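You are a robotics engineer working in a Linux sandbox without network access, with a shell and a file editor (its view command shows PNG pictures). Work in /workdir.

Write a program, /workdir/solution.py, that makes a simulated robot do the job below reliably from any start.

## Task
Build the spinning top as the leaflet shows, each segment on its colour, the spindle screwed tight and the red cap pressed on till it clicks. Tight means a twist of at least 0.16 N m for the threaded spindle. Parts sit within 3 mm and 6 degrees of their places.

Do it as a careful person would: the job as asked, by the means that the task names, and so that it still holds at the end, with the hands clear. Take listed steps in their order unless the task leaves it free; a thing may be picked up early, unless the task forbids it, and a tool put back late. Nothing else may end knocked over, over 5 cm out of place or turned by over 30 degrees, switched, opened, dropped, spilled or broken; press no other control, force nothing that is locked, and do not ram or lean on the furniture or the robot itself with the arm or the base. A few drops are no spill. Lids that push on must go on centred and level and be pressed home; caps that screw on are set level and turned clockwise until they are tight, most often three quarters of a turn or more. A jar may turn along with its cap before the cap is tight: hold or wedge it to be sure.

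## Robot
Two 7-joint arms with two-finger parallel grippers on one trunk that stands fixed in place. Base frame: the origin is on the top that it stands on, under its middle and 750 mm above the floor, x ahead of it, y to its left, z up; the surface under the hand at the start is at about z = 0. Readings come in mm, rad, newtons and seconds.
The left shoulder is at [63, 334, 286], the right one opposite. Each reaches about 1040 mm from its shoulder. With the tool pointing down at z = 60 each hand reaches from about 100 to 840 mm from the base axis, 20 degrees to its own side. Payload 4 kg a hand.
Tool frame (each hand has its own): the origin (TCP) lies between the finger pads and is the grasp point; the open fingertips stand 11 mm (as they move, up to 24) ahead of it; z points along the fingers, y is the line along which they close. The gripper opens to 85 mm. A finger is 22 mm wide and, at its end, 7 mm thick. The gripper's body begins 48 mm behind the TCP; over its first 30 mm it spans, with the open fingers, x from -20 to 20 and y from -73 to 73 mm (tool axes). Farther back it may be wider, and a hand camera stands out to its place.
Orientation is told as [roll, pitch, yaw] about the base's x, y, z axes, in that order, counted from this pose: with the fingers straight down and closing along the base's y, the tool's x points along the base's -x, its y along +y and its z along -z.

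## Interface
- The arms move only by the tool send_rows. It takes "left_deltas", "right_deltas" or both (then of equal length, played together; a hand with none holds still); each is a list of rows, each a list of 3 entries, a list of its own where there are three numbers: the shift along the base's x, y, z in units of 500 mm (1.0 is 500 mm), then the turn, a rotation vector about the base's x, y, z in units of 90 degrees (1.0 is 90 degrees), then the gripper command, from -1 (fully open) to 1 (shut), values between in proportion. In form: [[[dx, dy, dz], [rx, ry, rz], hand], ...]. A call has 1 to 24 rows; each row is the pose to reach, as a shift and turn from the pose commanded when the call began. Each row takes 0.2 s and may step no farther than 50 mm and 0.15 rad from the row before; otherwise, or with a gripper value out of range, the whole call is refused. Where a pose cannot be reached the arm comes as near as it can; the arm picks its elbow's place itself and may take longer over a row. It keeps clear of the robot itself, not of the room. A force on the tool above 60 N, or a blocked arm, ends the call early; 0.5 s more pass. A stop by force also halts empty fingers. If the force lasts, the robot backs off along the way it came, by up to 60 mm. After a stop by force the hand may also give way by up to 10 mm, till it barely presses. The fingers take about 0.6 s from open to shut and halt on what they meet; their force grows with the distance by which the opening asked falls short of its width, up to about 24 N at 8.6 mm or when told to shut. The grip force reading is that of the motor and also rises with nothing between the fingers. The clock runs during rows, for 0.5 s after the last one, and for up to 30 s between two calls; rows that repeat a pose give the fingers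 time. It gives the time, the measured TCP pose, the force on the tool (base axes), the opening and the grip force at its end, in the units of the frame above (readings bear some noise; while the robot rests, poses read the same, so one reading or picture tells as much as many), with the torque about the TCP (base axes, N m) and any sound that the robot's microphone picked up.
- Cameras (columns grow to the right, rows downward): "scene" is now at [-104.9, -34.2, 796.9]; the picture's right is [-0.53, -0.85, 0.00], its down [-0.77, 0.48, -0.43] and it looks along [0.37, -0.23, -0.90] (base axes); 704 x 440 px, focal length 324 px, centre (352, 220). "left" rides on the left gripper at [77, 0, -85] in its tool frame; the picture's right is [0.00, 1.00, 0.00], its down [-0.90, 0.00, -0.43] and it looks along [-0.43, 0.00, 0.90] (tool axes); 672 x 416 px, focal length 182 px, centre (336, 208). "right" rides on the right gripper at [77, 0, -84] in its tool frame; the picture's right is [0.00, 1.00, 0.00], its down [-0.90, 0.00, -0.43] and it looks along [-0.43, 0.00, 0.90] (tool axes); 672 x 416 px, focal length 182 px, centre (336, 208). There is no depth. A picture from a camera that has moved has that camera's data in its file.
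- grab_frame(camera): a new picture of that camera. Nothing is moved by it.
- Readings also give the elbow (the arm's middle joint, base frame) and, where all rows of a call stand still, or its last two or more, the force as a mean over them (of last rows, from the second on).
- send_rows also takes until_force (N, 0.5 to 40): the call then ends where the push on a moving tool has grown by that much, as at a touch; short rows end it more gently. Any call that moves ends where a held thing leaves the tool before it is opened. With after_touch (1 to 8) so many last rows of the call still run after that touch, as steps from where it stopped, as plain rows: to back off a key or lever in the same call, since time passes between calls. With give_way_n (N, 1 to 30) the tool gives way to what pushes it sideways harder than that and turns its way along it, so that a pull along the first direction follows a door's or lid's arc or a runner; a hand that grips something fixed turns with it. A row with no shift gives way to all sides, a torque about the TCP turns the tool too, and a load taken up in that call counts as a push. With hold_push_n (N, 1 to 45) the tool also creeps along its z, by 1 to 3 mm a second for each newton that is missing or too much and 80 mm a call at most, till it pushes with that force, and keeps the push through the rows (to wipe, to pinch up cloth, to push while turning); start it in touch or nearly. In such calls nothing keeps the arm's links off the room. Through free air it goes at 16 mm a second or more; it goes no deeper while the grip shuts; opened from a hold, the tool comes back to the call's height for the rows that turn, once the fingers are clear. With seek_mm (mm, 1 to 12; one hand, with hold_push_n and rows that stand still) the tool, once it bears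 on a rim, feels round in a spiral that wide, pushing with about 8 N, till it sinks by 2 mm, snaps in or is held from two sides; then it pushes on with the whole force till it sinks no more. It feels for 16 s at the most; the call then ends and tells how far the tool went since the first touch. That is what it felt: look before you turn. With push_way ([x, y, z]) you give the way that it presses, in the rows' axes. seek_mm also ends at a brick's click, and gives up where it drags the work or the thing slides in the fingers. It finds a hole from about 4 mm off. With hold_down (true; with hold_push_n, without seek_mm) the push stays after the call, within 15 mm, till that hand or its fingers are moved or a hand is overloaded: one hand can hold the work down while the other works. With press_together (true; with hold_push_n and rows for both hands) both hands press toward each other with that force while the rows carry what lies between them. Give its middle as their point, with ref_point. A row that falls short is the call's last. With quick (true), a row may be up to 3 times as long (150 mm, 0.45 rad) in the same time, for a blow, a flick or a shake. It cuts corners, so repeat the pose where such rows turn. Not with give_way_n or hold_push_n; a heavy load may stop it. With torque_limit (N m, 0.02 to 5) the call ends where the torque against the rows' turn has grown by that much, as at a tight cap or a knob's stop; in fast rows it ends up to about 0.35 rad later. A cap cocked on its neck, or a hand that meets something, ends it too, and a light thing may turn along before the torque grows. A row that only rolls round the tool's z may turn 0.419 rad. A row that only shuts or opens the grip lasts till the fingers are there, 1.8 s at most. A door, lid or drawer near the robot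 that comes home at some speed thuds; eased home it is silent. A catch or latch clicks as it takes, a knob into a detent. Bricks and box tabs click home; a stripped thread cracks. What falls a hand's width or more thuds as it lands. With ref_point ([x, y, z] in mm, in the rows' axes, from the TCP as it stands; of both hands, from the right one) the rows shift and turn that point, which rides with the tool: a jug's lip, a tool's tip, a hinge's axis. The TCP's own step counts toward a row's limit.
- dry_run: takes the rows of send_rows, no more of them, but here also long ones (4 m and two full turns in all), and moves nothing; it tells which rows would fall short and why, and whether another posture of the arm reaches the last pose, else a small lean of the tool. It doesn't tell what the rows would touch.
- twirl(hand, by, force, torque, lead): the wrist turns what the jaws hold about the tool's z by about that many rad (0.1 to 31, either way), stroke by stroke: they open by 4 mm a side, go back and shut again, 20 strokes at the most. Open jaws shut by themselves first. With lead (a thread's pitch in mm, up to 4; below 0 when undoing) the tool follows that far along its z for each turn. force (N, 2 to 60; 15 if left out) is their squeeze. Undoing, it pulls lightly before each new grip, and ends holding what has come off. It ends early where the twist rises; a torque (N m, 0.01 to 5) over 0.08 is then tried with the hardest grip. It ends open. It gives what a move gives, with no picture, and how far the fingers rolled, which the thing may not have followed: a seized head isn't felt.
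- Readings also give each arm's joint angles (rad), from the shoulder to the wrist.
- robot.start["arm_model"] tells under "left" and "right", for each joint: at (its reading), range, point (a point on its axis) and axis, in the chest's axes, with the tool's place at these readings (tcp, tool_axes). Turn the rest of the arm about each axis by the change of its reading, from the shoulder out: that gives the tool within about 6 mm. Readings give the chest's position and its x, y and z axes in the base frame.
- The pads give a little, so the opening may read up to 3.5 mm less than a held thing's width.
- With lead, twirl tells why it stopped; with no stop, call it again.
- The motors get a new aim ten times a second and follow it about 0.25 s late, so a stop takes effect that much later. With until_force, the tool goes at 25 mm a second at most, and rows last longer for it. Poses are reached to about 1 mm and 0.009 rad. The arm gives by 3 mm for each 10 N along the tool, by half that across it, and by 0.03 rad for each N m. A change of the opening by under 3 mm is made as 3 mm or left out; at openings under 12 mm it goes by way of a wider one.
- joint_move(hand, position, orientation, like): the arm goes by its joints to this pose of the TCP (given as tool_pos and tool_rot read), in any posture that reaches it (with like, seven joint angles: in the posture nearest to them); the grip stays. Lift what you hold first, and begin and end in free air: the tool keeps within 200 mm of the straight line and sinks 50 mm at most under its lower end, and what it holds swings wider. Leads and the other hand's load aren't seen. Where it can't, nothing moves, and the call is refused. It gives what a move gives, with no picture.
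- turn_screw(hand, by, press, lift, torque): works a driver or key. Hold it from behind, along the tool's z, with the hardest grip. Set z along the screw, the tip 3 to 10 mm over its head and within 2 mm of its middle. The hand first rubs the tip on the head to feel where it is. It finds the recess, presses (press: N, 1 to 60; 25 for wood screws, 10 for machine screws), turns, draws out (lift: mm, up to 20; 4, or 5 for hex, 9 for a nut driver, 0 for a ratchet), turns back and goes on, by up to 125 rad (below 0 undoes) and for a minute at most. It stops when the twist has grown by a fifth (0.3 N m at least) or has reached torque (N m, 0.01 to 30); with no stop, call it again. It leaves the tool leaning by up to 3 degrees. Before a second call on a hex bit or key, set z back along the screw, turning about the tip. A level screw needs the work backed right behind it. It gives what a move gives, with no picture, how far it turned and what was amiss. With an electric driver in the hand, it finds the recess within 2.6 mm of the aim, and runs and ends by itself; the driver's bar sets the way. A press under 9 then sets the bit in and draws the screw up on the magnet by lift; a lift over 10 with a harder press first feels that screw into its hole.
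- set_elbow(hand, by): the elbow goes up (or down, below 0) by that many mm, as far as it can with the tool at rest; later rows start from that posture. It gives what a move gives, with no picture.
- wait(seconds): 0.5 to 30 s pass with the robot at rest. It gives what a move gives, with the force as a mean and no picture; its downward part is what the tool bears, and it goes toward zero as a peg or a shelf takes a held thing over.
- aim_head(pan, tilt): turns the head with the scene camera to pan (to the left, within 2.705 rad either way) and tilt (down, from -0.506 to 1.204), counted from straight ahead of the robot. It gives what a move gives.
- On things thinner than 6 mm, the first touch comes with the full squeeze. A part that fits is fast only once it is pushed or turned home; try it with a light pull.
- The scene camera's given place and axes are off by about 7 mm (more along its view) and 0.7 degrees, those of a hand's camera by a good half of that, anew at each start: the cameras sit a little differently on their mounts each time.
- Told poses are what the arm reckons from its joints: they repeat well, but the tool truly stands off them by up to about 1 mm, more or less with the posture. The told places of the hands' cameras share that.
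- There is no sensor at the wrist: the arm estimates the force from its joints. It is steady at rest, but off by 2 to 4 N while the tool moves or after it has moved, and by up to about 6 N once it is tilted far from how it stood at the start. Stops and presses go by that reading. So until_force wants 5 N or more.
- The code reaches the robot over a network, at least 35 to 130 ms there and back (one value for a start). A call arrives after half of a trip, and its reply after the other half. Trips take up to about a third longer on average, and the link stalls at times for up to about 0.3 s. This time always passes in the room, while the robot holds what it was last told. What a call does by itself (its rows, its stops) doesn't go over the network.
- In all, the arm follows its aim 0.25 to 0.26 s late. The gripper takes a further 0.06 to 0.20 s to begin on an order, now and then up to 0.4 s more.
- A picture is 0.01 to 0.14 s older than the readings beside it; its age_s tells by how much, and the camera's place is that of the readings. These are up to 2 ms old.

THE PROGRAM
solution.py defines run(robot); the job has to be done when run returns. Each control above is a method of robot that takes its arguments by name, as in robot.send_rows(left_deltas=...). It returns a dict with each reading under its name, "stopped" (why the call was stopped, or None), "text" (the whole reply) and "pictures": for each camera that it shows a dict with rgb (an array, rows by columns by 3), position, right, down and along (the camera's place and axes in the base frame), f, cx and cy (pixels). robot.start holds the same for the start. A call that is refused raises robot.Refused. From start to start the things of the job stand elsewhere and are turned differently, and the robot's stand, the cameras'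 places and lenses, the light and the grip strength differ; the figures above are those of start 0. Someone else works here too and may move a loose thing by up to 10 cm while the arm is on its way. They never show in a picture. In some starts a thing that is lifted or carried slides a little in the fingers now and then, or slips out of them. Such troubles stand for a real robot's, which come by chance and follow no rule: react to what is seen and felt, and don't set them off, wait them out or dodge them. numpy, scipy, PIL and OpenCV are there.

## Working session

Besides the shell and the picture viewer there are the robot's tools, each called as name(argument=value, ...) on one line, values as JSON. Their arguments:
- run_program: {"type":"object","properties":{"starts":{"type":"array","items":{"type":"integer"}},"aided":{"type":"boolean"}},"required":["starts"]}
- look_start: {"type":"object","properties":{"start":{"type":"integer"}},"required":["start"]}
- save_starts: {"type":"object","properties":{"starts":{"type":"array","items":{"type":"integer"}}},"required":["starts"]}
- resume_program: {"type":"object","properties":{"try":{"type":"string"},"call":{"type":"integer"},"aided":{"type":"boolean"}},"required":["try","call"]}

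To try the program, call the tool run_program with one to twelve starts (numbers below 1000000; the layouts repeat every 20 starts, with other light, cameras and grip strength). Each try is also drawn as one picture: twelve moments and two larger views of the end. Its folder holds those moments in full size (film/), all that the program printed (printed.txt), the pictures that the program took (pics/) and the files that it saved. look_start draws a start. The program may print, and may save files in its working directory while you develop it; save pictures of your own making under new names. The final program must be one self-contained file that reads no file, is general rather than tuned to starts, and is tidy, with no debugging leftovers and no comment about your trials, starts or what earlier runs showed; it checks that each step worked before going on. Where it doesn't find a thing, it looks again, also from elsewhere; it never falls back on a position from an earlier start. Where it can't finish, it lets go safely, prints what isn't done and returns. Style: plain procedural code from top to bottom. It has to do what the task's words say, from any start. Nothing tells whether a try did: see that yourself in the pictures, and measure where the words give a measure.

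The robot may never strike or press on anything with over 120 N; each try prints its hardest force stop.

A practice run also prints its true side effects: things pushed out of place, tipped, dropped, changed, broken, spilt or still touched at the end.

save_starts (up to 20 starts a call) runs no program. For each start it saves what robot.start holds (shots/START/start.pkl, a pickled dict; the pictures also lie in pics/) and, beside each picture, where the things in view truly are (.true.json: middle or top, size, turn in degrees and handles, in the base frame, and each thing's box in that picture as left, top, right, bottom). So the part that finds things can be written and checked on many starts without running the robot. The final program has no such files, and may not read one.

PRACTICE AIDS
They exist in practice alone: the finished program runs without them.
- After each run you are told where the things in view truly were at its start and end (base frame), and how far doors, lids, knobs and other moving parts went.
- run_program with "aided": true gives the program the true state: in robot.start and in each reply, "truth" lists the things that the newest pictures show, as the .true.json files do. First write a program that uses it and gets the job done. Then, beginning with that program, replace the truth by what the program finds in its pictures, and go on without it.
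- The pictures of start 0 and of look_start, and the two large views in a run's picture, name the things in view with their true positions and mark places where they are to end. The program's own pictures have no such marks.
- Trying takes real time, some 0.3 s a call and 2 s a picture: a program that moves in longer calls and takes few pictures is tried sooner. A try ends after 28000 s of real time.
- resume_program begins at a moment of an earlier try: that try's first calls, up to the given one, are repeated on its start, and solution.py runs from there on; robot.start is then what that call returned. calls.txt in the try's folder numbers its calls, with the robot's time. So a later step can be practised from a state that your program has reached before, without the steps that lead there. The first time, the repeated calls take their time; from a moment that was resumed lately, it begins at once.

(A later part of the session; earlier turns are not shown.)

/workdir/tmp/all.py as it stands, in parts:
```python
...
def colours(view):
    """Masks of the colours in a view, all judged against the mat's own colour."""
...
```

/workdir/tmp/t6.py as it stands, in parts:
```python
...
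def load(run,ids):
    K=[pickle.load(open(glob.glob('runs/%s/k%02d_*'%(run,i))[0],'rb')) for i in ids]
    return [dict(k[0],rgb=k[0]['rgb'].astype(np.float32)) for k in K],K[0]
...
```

run_program(starts=[400,401,402,403,404,405,406,407,408,409,410,411])

```text
start 400: the program ran to its end; ended at 1210 s after 694 calls; force stops 0; side effects: none; picture: runs/046_start400/film.png
truly, at the start (base frame, mm): ballast weight middle [348.0, -49.0, 13.0], turned 8.0 degrees; colour segment middle [109.0, 35.0, 10.0], turned 129.0 degrees; colour segment middle [283.0, 63.0, 10.0], turned 38.0 degrees; colour segment middle [93.0, -158.0, 10.0], turned 132.0 degrees; dome lid middle [347.0, -358.0, 18.0], turned 121.0 degrees; grip sleeve middle [179.0, -634.0, 19.0], turned -9.0 degrees; threaded spindle middle [487.0, -425.0, 10.0], turned -148.0 degrees; end cap middle [239.0, -639.0, 11.0], turned 13.0 degrees; leaflet middle [550.0, -91.0, 133.0], turned -88.0 degrees; spinning top body middle [293.0, -190.0, 62.0], turned -90.0 degrees
truly, at the end (base frame, mm): ballast weight middle [294.0, -190.0, 68.0], turned 125.0 degrees; colour segment middle [294.0, -220.0, 74.0], turned -90.0 degrees; colour segment middle [319.0, -175.0, 74.0], turned 30.0 degrees; colour segment middle [268.0, -175.0, 74.0], turned 150.0 degrees; dome lid middle [293.0, -190.0, 86.0], turned 150.0 degrees; grip sleeve middle [293.0, -190.0, 139.0], turned 44.0 degrees; threaded spindle middle [293.0, -190.0, 137.0], turned -77.0 degrees; end cap middle [293.0, -190.0, 172.0], turned 171.0 degrees
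Setback: the lid slipped out of the fingers
Setback: the sleeve slipped out of the fingers
Setback: the cap slipped out of the fingers
The top is built.

start 401: the program ran to its end; ended at 777 s after 397 calls; force stops 0; side effects: none; picture: runs/046_start401/film.png
truly, at the start (base frame, mm): ballast weight middle [259.0, 285.0, 13.0], turned -94.0 degrees; colour segment middle [343.0, 124.0, 10.0], turned 68.0 degrees; colour segment middle [353.0, 206.0, 10.0], turned 100.0 degrees; colour segment middle [79.0, 75.0, 10.0], turned 80.0 degrees; dome lid middle [249.0, -194.0, 18.0], turned -48.0 degrees; grip sleeve middle [186.0, 37.0, 19.0], turned -27.0 degrees; threaded spindle middle [419.0, -372.0, 10.0], turned -29.0 degrees; end cap middle [186.0, -395.0, 11.0], turned -60.0 degrees; leaflet middle [550.0, -47.0, 133.0], turned -85.0 degrees; spinning top body middle [293.0, -40.0, 62.0], turned -90.0 degrees
truly, at the end (base frame, mm): ballast weight middle [293.0, -40.0, 68.0], turned 130.0 degrees; colour segment middle [293.0, -70.0, 74.0], turned -91.0 degrees; colour segment middle [320.0, -26.0, 74.0], turned 29.0 degrees; colour segment middle [267.0, -25.0, 74.0], turned 148.0 degrees; dome lid middle [293.0, -40.0, 86.0], turned 89.0 degrees; grip sleeve middle [293.0, -40.0, 139.0], turned -140.0 degrees; threaded spindle middle [293.0, -40.0, 137.0], turned 59.0 degrees; end cap middle [293.0, -40.0, 172.0], turned 64.0 degrees; wafer cone middle [387.0, -782.0, 49.0], turned -90.0 degrees; wafer rim middle [277.0, -765.0, 9.0], turned -98.0 degrees
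The top is built.

start 402: the program ran to its end; ended at 741 s after 371 calls; force stops 0; side effects: none; picture: runs/046_start402/film.png
truly, at the start (base frame, mm): ballast weight middle [387.0, 185.0, 13.0], turned -157.0 degrees; colour segment middle [422.0, 286.0, 10.0], turned 49.0 degrees; colour segment middle [185.0, 346.0, 10.0], turned -138.0 degrees; colour segment middle [62.0, 122.0, 10.0], turned -140.0 degrees; dome lid middle [338.0, -146.0, 18.0], turned -53.0 degrees; grip sleeve middle [284.0, 114.0, 19.0], turned 17.0 degrees; threaded spindle middle [106.0, -106.0, 10.0], turned 26.0 degrees; end cap middle [366.0, -344.0, 11.0], turned 107.0 degrees; leaflet middle [537.0, -25.0, 133.0], turned -90.0 degrees; spinning top body middle [293.0, 10.0, 62.0], turned -90.0 degrees
truly, at the end (base frame, mm): ballast weight middle [293.0, 10.0, 69.0], turned 69.0 degrees; colour segment middle [291.0, -20.0, 75.0], turned -93.0 degrees; colour segment middle [319.0, 23.0, 75.0], turned 27.0 degrees; colour segment middle [268.0, 26.0, 75.0], turned 147.0 degrees; dome lid middle [293.0, 10.0, 87.0], turned 86.0 degrees; grip sleeve middle [293.0, 11.0, 140.0], turned 1.0 degrees; threaded spindle middle [293.0, 10.0, 138.0], turned -58.0 degrees; end cap middle [293.0, 10.0, 172.0], turned -43.0 degrees; wafer cone middle [387.0, -732.0, 49.0], turned -90.0 degrees; wafer rim middle [277.0, -715.0, 9.0], turned -98.0 degrees; wafer cone middle [387.0, -800.0, 49.0], turned -90.0 degrees
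The top is built.

start 403: the program ran to its end; ended at 1004 s after 558 calls; force stops 0; side effects: none; picture: runs/046_start403/film.png
truly, at the start (base frame, mm): ballast weight middle [324.0, 330.0, 13.0], turned -86.0 degrees; colour segment middle [137.0, 471.0, 10.0], turned 44.0 degrees; colour segment middle [187.0, 141.0, 10.0], turned 20.0 degrees; colour segment middle [315.0, 244.0, 10.0], turned -23.0 degrees; dome lid middle [306.0, -64.0, 18.0], turned -68.0 degrees; grip sleeve middle [237.0, -177.0, 19.0], turned -92.0 degrees; threaded spindle middle [180.0, -20.0, 10.0], turned -165.0 degrees; end cap middle [171.0, -276.0, 11.0], turned 59.0 degrees; spinning top body middle [293.0, 110.0, 62.0], turned -90.0 degrees; leaflet middle [574.0, 147.0, 133.0], turned -86.0 degrees
truly, at the end (base frame, mm): ballast weight middle [293.0, 111.0, 69.0], turned -43.0 degrees; colour segment middle [292.0, 80.0, 75.0], turned -93.0 degrees; colour segment middle [320.0, 124.0, 75.0], turned 28.0 degrees; colour segment middle [268.0, 126.0, 75.0], turned 148.0 degrees; dome lid middle [293.0, 110.0, 87.0], turned 87.0 degrees; grip sleeve middle [293.0, 110.0, 139.0], turned 66.0 degrees; threaded spindle middle [293.0, 110.0, 137.0], turned 42.0 degrees; end cap middle [293.0, 110.0, 172.0], turned 33.0 degrees; wafer cone middle [387.0, -632.0, 49.0], turned -90.0 degrees; wafer rim middle [277.0, -615.0, 9.0], turned -98.0 degrees; wafer cone middle [387.0, -700.0, 49.0], turned -90.0 degrees; wooden cone stand middle [387.0, -700.0, 33.0], turned -90.0 degrees; wafer cone middle [387.0, -768.0, 49.0], turned -90.0 degrees
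Setback: the blue slipped out of the fingers
Setback: the sleeve slipped out of the fingers
The top is built.

start 404: the program ran to its end; ended at 831 s after 406 calls; force stops 0; side effects: none; picture: runs/046_start404/film.png
truly, at the start (base frame, mm): ballast weight middle [326.0, 278.0, 13.0], turned 11.0 degrees; colour segment middle [412.0, 384.0, 10.0], turned 122.0 degrees; colour segment middle [192.0, 333.0, 10.0], turned 115.0 degrees; colour segment middle [125.0, 121.0, 10.0], turned -114.0 degrees; dome lid middle [250.0, -51.0, 18.0], turned 117.0 degrees; grip sleeve middle [274.0, -170.0, 19.0], turned -9.0 degrees; threaded spindle middle [302.0, -301.0, 10.0], turned -143.0 degrees; end cap middle [347.0, -227.0, 11.0], turned -62.0 degrees; leaflet middle [518.0, 49.0, 133.0], turned -77.0 degrees; spinning top body middle [243.0, 110.0, 62.0], turned -90.0 degrees
truly, at the end (base frame, mm): ballast weight middle [243.0, 110.0, 68.0], turned 150.0 degrees; colour segment middle [243.0, 80.0, 74.0], turned -90.0 degrees; colour segment middle [269.0, 125.0, 74.0], turned 30.0 degrees; colour segment middle [217.0, 125.0, 74.0], turned 150.0 degrees; dome lid middle [243.0, 110.0, 86.0], turned 30.0 degrees; grip sleeve middle [243.0, 109.0, 139.0], turned 121.0 degrees; threaded spindle middle [243.0, 110.0, 137.0], turned 0.0 degrees; end cap middle [243.0, 110.0, 172.0], turned 73.0 degrees; wafer cone middle [337.0, -632.0, 49.0], turned -90.0 degrees; wafer cone middle [337.0, -700.0, 49.0], turned -90.0 degrees; wafer rim middle [227.0, -615.0, 9.0], turned -98.0 degrees; wooden cone stand middle [337.0, -700.0, 33.0], turned -90.0 degrees; wafer cone middle [337.0, -768.0, 49.0], turned -90.0 degrees
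The top is built.

start 405: the program ran to its end; ended at 753 s after 392 calls; force stops 0; side effects: none; picture: runs/046_start405/film.png
truly, at the start (base frame, mm): ballast weight middle [379.0, 275.0, 13.0], turned -48.0 degrees; colour segment middle [249.0, 312.0, 10.0], turned -143.0 degrees; colour segment middle [405.0, 391.0, 10.0], turned -120.0 degrees; colour segment middle [263.0, 455.0, 10.0], turned -52.0 degrees; dome lid middle [373.0, -49.0, 18.0], turned -18.0 degrees; grip sleeve middle [246.0, -148.0, 19.0], turned -13.0 degrees; threaded spindle middle [160.0, 68.0, 10.0], turned -56.0 degrees; end cap middle [364.0, -172.0, 11.0], turned 160.0 degrees; spinning top body middle [293.0, 110.0, 62.0], turned -90.0 degrees; leaflet middle [576.0, 101.0, 133.0], turned -93.0 degrees
truly, at the end (base frame, mm): ballast weight middle [293.0, 110.0, 68.0], turned 56.0 degrees; colour segment middle [293.0, 80.0, 74.0], turned -89.0 degrees; colour segment middle [319.0, 124.0, 74.0], turned 30.0 degrees; colour segment middle [267.0, 125.0, 74.0], turned 150.0 degrees; dome lid middle [293.0, 110.0, 86.0], turned -91.0 degrees; grip sleeve middle [293.0, 110.0, 139.0], turned 128.0 degrees; threaded spindle middle [293.0, 110.0, 137.0], turned 10.0 degrees; end cap middle [293.0, 110.0, 172.0], turned -64.0 degrees; wafer cone middle [387.0, -632.0, 49.0], turned -90.0 degrees; wafer rim middle [277.0, -615.0, 9.0], turned -98.0 degrees; wafer cone middle [387.0, -700.0, 49.0], turned -90.0 degrees; wooden cone stand middle [387.0, -700.0, 33.0], turned -90.0 degrees; wafer cone middle [387.0, -768.0, 49.0], turned -90.0 degrees
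The top is built.

start 406: the program ran to its end; ended at 816 s after 405 calls; force stops 0; side effects: none; picture: runs/046_start406/film.png
truly, at the start (base frame, mm): ballast weight middle [170.0, 300.0, 13.0], turned 121.0 degrees; colour segment middle [329.0, 473.0, 10.0], turned 143.0 degrees; colour segment middle [95.0, 197.0, 10.0], turned -172.0 degrees; colour segment middle [298.0, 255.0, 10.0], turned 95.0 degrees; dome lid middle [528.0, -287.0, 18.0], turned -90.0 degrees; grip sleeve middle [325.0, -168.0, 19.0], turned -144.0 degrees; threaded spindle middle [219.0, -21.0, 10.0], turned 111.0 degrees; end cap middle [246.0, -141.0, 11.0], turned -32.0 degrees; leaflet middle [518.0, 162.0, 133.0], turned -79.0 degrees; spinning top body middle [293.0, 60.0, 62.0], turned -90.0 degrees
truly, at the end (base frame, mm): ballast weight middle [293.0, 59.0, 68.0], turned -128.0 degrees; colour segment middle [294.0, 30.0, 74.0], turned -90.0 degrees; colour segment middle [319.0, 75.0, 74.0], turned 29.0 degrees; colour segment middle [267.0, 75.0, 74.0], turned 150.0 degrees; dome lid middle [293.0, 60.0, 86.0], turned 30.0 degrees; grip sleeve middle [293.0, 60.0, 139.0], turned -2.0 degrees; threaded spindle middle [293.0, 60.0, 137.0], turned 38.0 degrees; end cap middle [293.0, 60.0, 172.0], turned 104.0 degrees; wafer cone middle [387.0, -682.0, 49.0], turned -90.0 degrees; wafer rim middle [277.0, -665.0, 9.0], turned -98.0 degrees; wafer cone middle [387.0, -750.0, 49.0], turned -90.0 degrees; wooden cone stand middle [387.0, -750.0, 33.0], turned -90.0 degrees; wafer cone middle [387.0, -818.0, 49.0], turned -90.0 degrees
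The top is built.

start 407: the program ran to its end; ended at 1726 s after 1000 calls; force stops 0; side effects: none; picture: runs/046_start407/film.png
truly, at the start (base frame, mm): ballast weight middle [273.0, 209.0, 13.0], turned -172.0 degrees; colour segment middle [173.0, 201.0, 10.0], turned -148.0 degrees; colour segment middle [275.0, 311.0, 10.0], turned 57.0 degrees; colour segment middle [225.0, 419.0, 10.0], turned 60.0 degrees; dome lid middle [129.0, -113.0, 18.0], turned 115.0 degrees; grip sleeve middle [258.0, -250.0, 19.0], turned 111.0 degrees; threaded spindle middle [346.0, -83.0, 10.0], turned -22.0 degrees; end cap middle [148.0, -309.0, 11.0], turned 69.0 degrees; leaflet middle [516.0, 62.0, 133.0], turned -89.0 degrees; spinning top body middle [243.0, 60.0, 62.0], turned -90.0 degrees
truly, at the end (base frame, mm): ballast weight middle [243.0, 61.0, 68.0], turned 57.0 degrees; colour segment middle [242.0, 31.0, 74.0], turned -92.0 degrees; colour segment middle [269.0, 75.0, 74.0], turned 29.0 degrees; colour segment middle [218.0, 76.0, 74.0], turned 149.0 degrees; dome lid middle [243.0, 60.0, 86.0], turned -151.0 degrees; grip sleeve middle [244.0, 60.0, 139.0], turned -132.0 degrees; threaded spindle middle [243.0, 60.0, 137.0], turned -105.0 degrees; end cap middle [243.0, 60.0, 172.0], turned -152.0 degrees; wafer cone middle [337.0, -682.0, 49.0], turned -90.0 degrees; wafer cone middle [337.0, -750.0, 49.0], turned -90.0 degrees; wafer rim middle [227.0, -665.0, 9.0], turned -98.0 degrees; wooden cone stand middle [337.0, -750.0, 33.0], turned -90.0 degrees; wafer cone middle [337.0, -818.0, 49.0], turned -90.0 degrees
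Setback: the blue slipped out of the fingers
Setback: the blue slipped out of the fingers
Setback: the lid slipped out of the fingers
Setback: the sleeve slipped out of the fingers
Setback: the cap slipped out of the fingers
Setback: the cap slipped out of the fingers
The top is built.

start 408: the program ran to its end; ended at 784 s after 403 calls; force stops 0; side effects: none; picture: runs/046_start408/film.png
truly, at the start (base frame, mm): ballast weight middle [174.0, 323.0, 13.0], turned -120.0 degrees; colour segment middle [102.0, 465.0, 10.0], turned -158.0 degrees; colour segment middle [314.0, 362.0, 10.0], turned -135.0 degrees; colour segment middle [259.0, -27.0, 10.0], turned -140.0 degrees; dome lid middle [65.0, -170.0, 18.0], turned -84.0 degrees; grip sleeve middle [209.0, 49.0, 19.0], turned -123.0 degrees; threaded spindle middle [307.0, -180.0, 10.0], turned -56.0 degrees; end cap middle [288.0, -251.0, 11.0], turned 5.0 degrees; leaflet middle [495.0, 187.0, 133.0], turned -94.0 degrees; spinning top body middle [243.0, 160.0, 62.0], turned -90.0 degrees
truly, at the end (base frame, mm): ballast weight middle [243.0, 160.0, 69.0], turned -2.0 degrees; colour segment middle [241.0, 130.0, 75.0], turned -93.0 degrees; colour segment middle [269.0, 174.0, 75.0], turned 27.0 degrees; colour segment middle [218.0, 176.0, 75.0], turned 147.0 degrees; dome lid middle [243.0, 160.0, 87.0], turned 87.0 degrees; grip sleeve middle [243.0, 161.0, 139.0], turned 18.0 degrees; threaded spindle middle [243.0, 160.0, 138.0], turned 63.0 degrees; end cap middle [243.0, 160.0, 172.0], turned 137.0 degrees; wafer cone middle [337.0, -582.0, 49.0], turned -90.0 degrees; wafer cone middle [337.0, -650.0, 49.0], turned -90.0 degrees; wafer rim middle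 [227.0, -565.0, 9.0], turned -98.0 degrees; wooden cone stand middle [337.0, -650.0, 33.0], turned -90.0 degrees; wafer cone middle [337.0, -718.0, 49.0], turned -90.0 degrees
The top is built.

start 409: the program ran to its end; ended at 806 s after 403 calls; force stops 0; side effects: none; picture: runs/046_start409/film.png
truly, at the start (base frame, mm): ballast weight middle [65.0, 133.0, 13.0], turned 54.0 degrees; colour segment middle [164.0, 82.0, 10.0], turned -86.0 degrees; colour segment middle [305.0, 254.0, 10.0], turned 103.0 degrees; colour segment middle [486.0, 245.0, 10.0], turned -118.0 degrees; dome lid middle [164.0, -134.0, 18.0], turned -147.0 degrees; grip sleeve middle [361.0, -269.0, 19.0], turned -37.0 degrees; threaded spindle middle [291.0, -120.0, 10.0], turned 138.0 degrees; end cap middle [306.0, -257.0, 11.0], turned -91.0 degrees; spinning top body middle [293.0, 10.0, 62.0], turned -90.0 degrees; leaflet middle [566.0, -28.0, 133.0], turned -90.0 degrees
truly, at the end (base frame, mm): ballast weight middle [293.0, 11.0, 68.0], turned -65.0 degrees; colour segment middle [293.0, -19.0, 74.0], turned -90.0 degrees; colour segment middle [318.0, 26.0, 74.0], turned 30.0 degrees; colour segment middle [267.0, 25.0, 74.0], turned 150.0 degrees; dome lid middle [293.0, 11.0, 86.0], turned 30.0 degrees; grip sleeve middle [293.0, 9.0, 139.0], turned 90.0 degrees; threaded spindle middle [293.0, 10.0, 137.0], turned 37.0 degrees; end cap middle [293.0, 10.0, 172.0], turned 35.0 degrees; wafer cone middle [387.0, -732.0, 49.0], turned -90.0 degrees; wafer rim middle [277.0, -715.0, 9.0], turned -98.0 degrees; wafer cone middle [387.0, -800.0, 49.0], turned -90.0 degrees
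The top is built.

start 410: the program ran to its end; ended at 1016 s after 535 calls; force stops 0; side effects: none; picture: runs/046_start410/film.png
truly, at the start (base frame, mm): ballast weight middle [22.0, 174.0, 13.0], turned 8.0 degrees; colour segment middle [259.0, 217.0, 10.0], turned -3.0 degrees; colour segment middle [132.0, 235.0, 10.0], turned -70.0 degrees; colour segment middle [203.0, 102.0, 10.0], turned -90.0 degrees; dome lid middle [264.0, -422.0, 18.0], turned -169.0 degrees; grip sleeve middle [-68.0, -240.0, 19.0], turned 8.0 degrees; threaded spindle middle [102.0, -126.0, 10.0], turned -97.0 degrees; end cap middle [184.0, -286.0, 11.0], turned 52.0 degrees; leaflet middle [418.0, 40.0, 133.0], turned -96.0 degrees; spinning top body middle [143.0, 10.0, 62.0], turned -90.0 degrees
truly, at the end (base frame, mm): ballast weight middle [143.0, 11.0, 69.0], turned -103.0 degrees; colour segment middle [142.0, -19.0, 75.0], turned -93.0 degrees; colour segment middle [169.0, 24.0, 75.0], turned 27.0 degrees; colour segment middle [118.0, 27.0, 75.0], turned 147.0 degrees; dome lid middle [143.0, 10.0, 87.0], turned 87.0 degrees; grip sleeve middle [142.0, 10.0, 139.0], turned 146.0 degrees; threaded spindle middle [143.0, 10.0, 138.0], turned -154.0 degrees; end cap middle [143.0, 10.0, 172.0], turned 2.0 degrees; wafer cone middle [237.0, -732.0, 49.0], turned -90.0 degrees; wafer cone middle [237.0, -800.0, 49.0], turned -90.0 degrees; wafer rim middle [127.0, -715.0, 9.0], turned -98.0 degrees; wooden cone stand middle [237.0, -800.0, 33.0], turned -90.0 degrees
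The top is built.

start 411: the program ran to its end; ended at 890 s after 474 calls; force stops 0; side effects: none; picture: runs/046_start411/film.png
truly, at the start (base frame, mm): ballast weight middle [389.0, -21.0, 13.0], turned 178.0 degrees; colour segment middle [203.0, 286.0, 10.0], turned -56.0 degrees; colour segment middle [211.0, 130.0, 10.0], turned -167.0 degrees; colour segment middle [306.0, 61.0, 10.0], turned 171.0 degrees; dome lid middle [48.0, -180.0, 18.0], turned 140.0 degrees; grip sleeve middle [308.0, -280.0, 19.0], turned -6.0 degrees; threaded spindle middle [372.0, -342.0, 10.0], turned -106.0 degrees; end cap middle [395.0, -122.0, 11.0], turned -117.0 degrees; leaflet middle [547.0, -87.0, 133.0], turned -86.0 degrees; spinning top body middle [293.0, -90.0, 62.0], turned -90.0 degrees
truly, at the end (base frame, mm): ballast weight middle [293.0, -90.0, 68.0], turned 93.0 degrees; colour segment middle [292.0, -120.0, 74.0], turned -92.0 degrees; colour segment middle [320.0, -76.0, 74.0], turned 28.0 degrees; colour segment middle [268.0, -75.0, 74.0], turned 148.0 degrees; dome lid middle [293.0, -90.0, 86.0], turned -92.0 degrees; grip sleeve middle [294.0, -90.0, 139.0], turned 114.0 degrees; threaded spindle middle [293.0, -90.0, 137.0], turned 24.0 degrees; end cap middle [293.0, -90.0, 172.0], turned -32.0 degrees
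Setback: the ballast slipped out of the fingers
The top is built.
```

View /workdir/runs/046_start407/film.png

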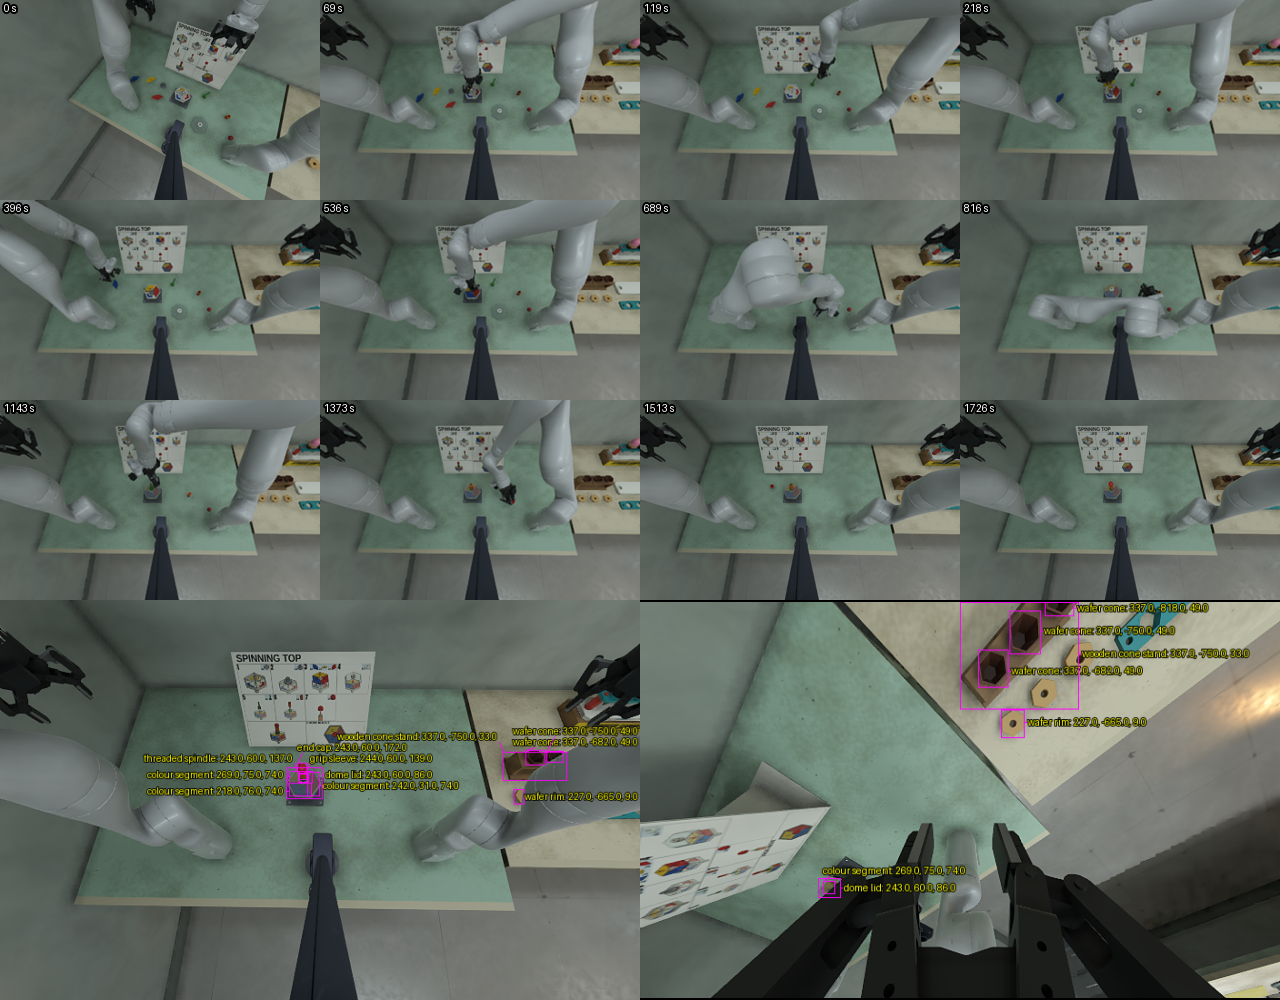

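```bash
cd /workdir && ls runs/046_start400/pics | tail -8; ls runs/046_start400/; cat runs/046_start400/pics/000_scene.json; tail -12 runs/046_start400/calls.txt | cut -c1-260; cat runs/046_start400/printed.txt
```

```text
722_right.json
722_right.png
728_right.json
728_right.png
735_right.json
735_right.png
742_right.json
742_right.png
calls.txt
film
film.png
pics
printed.txt
solution.py
{"position": [-100.6, -31.7, 799.1], "right": [-0.4703, -0.8825, 0.0], "down": [-0.7838, 0.4178, -0.4595], "along": [0.4055, -0.2161, -0.8882], "f": 294.7, "cx": 352.0, "cy": 220.0, "age_s": 0.03}683 1192.8 s dry_run
684 1196.0 s send_rows
685 1196.2 s grab_frame
686 1197.2 s send_rows
687 1198.2 s send_rows
688 1201.4 s send_rows
689 1203.4 s send_rows
690 1204.5 s send_rows
691 1205.7 s send_rows
692 1205.8 s grab_frame
693 1206.0 s dry_run
694 1209.8 s send_rows
Setback: the lid slipped out of the fingers
Setback: the sleeve slipped out of the fingers
Setback: the cap slipped out of the fingers
The top is built.
```

```bash
cd /workdir && cat > dev/colours.py <<'EOF'
import sys, glob, json, re, os, cv2, numpy as np
def rect(png, centre, z, half=62, n=150):
    j=json.load(open(png[:-4]+'.json')); img=cv2.imread(png)
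    if 'position' not in j: return None, None
    P=np.array(j['position']); R=np.array([j['right'],j['down'],j['along']])
    g=np.linspace(half,-half,n); X,Y=np.meshgrid(g,g,indexing='ij')
    pts=np.stack([centre[0]+X,centre[1]+Y,np.full_like(X,z)],-1)
    l=(pts-P)@R.T
    if l[...,2].min()<10: return None, None
    uv=(np.array([j['cx'],j['cy']])+j['f']*l[...,:2]/l[...,2:]).astype(np.float32)
    return cv2.remap(img,uv[...,0],uv[...,1],cv2.INTER_LINEAR), np.linalg.norm(P-[*centre,z])
def shares(im):
    h=cv2.cvtColor(im,cv2.COLOR_BGR2HSV); s=h[...,1]>150; H=h[...,0]
    return np.array([(s&((H<8)|(H>170))).mean(),(s&(H>17)&(H<35)).mean(),(s&(H>100)&(H<130)).mean()])
bodies={0:(293,-190),1:(293,-40),2:(293,10),3:(293,110),4:(243,110),5:(293,110),6:(293,60),7:(243,60),8:(243,160),9:(293,10),10:(143,10),11:(293,-90)}
bodies.update(eval(os.environ.get('BODIES','{}')))
cols=[]
for d in sorted(glob.glob('runs/%s_*'%sys.argv[1])):
    s=int(d.split('start')[1]); c=bodies[s%20]
    pics=sorted([p for p in glob.glob(d+'/pics/*.png') if 'scene' not in p], key=lambda p:int(os.path.basename(p).split('_')[0]))
    rs=[(p,)+rect(p,c,68) for p in pics[2:]]; rs=[r for r in rs if r[1] is not None and r[2]<260]
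    full=max(rs,key=lambda r:shares(r[1]).min())[1]
    last=cv2.imread(pics[-1]); j=json.load(open(pics[-1][:-4]+'.json')); l=(np.array([*c,120])-j['position'])@np.array([j['right'],j['down'],j['along']]).T
    u,v=(np.array([j['cx'],j['cy']])+j['f']*l[:2]/l[2]).astype(int)
    end=cv2.getRectSubPix(last,(150,150),(int(u),int(v)))
    col=np.vstack([rs[0][1],full,end]); col=np.clip(col*1.3,0,255).astype(np.uint8); cv2.putText(col,str(s),(2,14),0,0.5,(255,255,255),1); cols.append(col)
while len(cols)%6: cols.append(cols[0]*0)
cv2.imwrite('tmp/colours_%s.png'%sys.argv[1],np.vstack([np.hstack(cols[i:i+6]) for i in range(0,len(cols),6)]))
EOF
python3 dev/colours.py 046
```

```text
(no output)
```

View /workdir/tmp/colours_046.png

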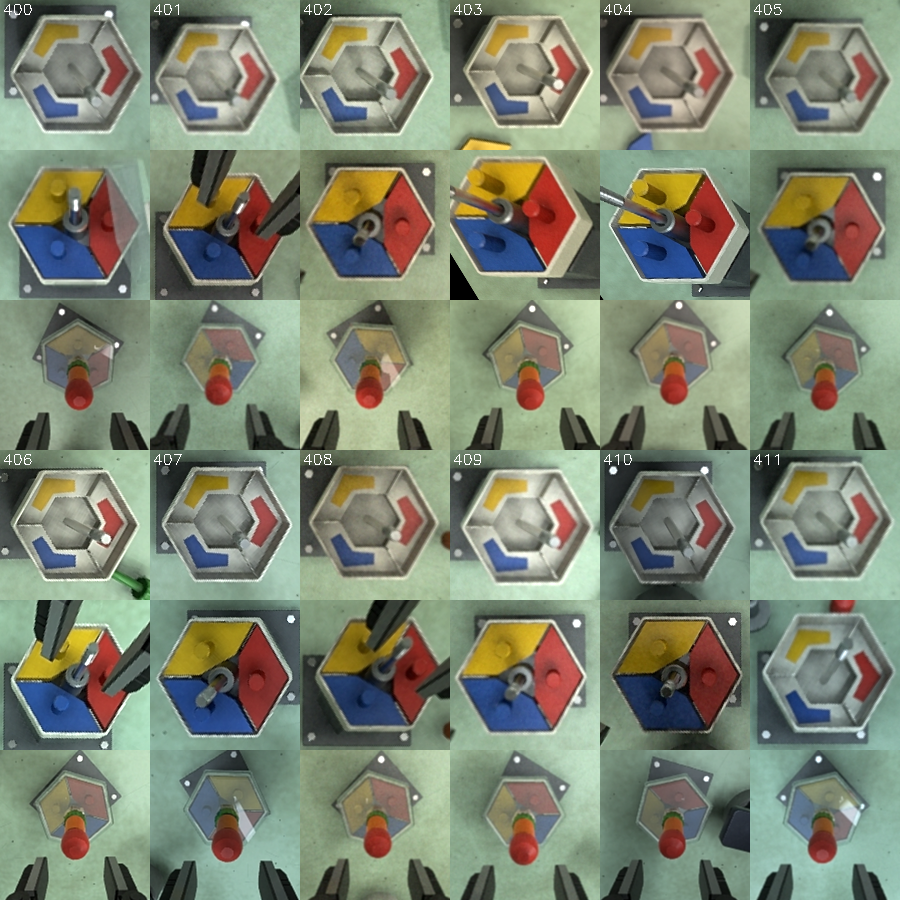

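```bash
cd /workdir && python3 - <<'EOF'
import sys; sys.argv=['x','046']
src=open('dev/colours.py').read().split('cols=[]')[0]; exec(src)
d='runs/046_start411'
pics=sorted([p for p in glob.glob(d+'/pics/*.png') if 'scene' not in p], key=lambda p:int(os.path.basename(p).split('_')[0]))
rs=[(p,)+rect(p,bodies[11],68) for p in pics[2:]]; rs=[r[1] for r in rs if r[1] is not None and r[2]<260]
rs=rs[-18:]
cv2.imwrite('tmp/c411.png',np.clip(1.3*np.vstack([np.hstack(rs[i:i+6]) for i in (0,6,12)]),0,255).astype(np.uint8))
EOF
```

```text
(no output)
```

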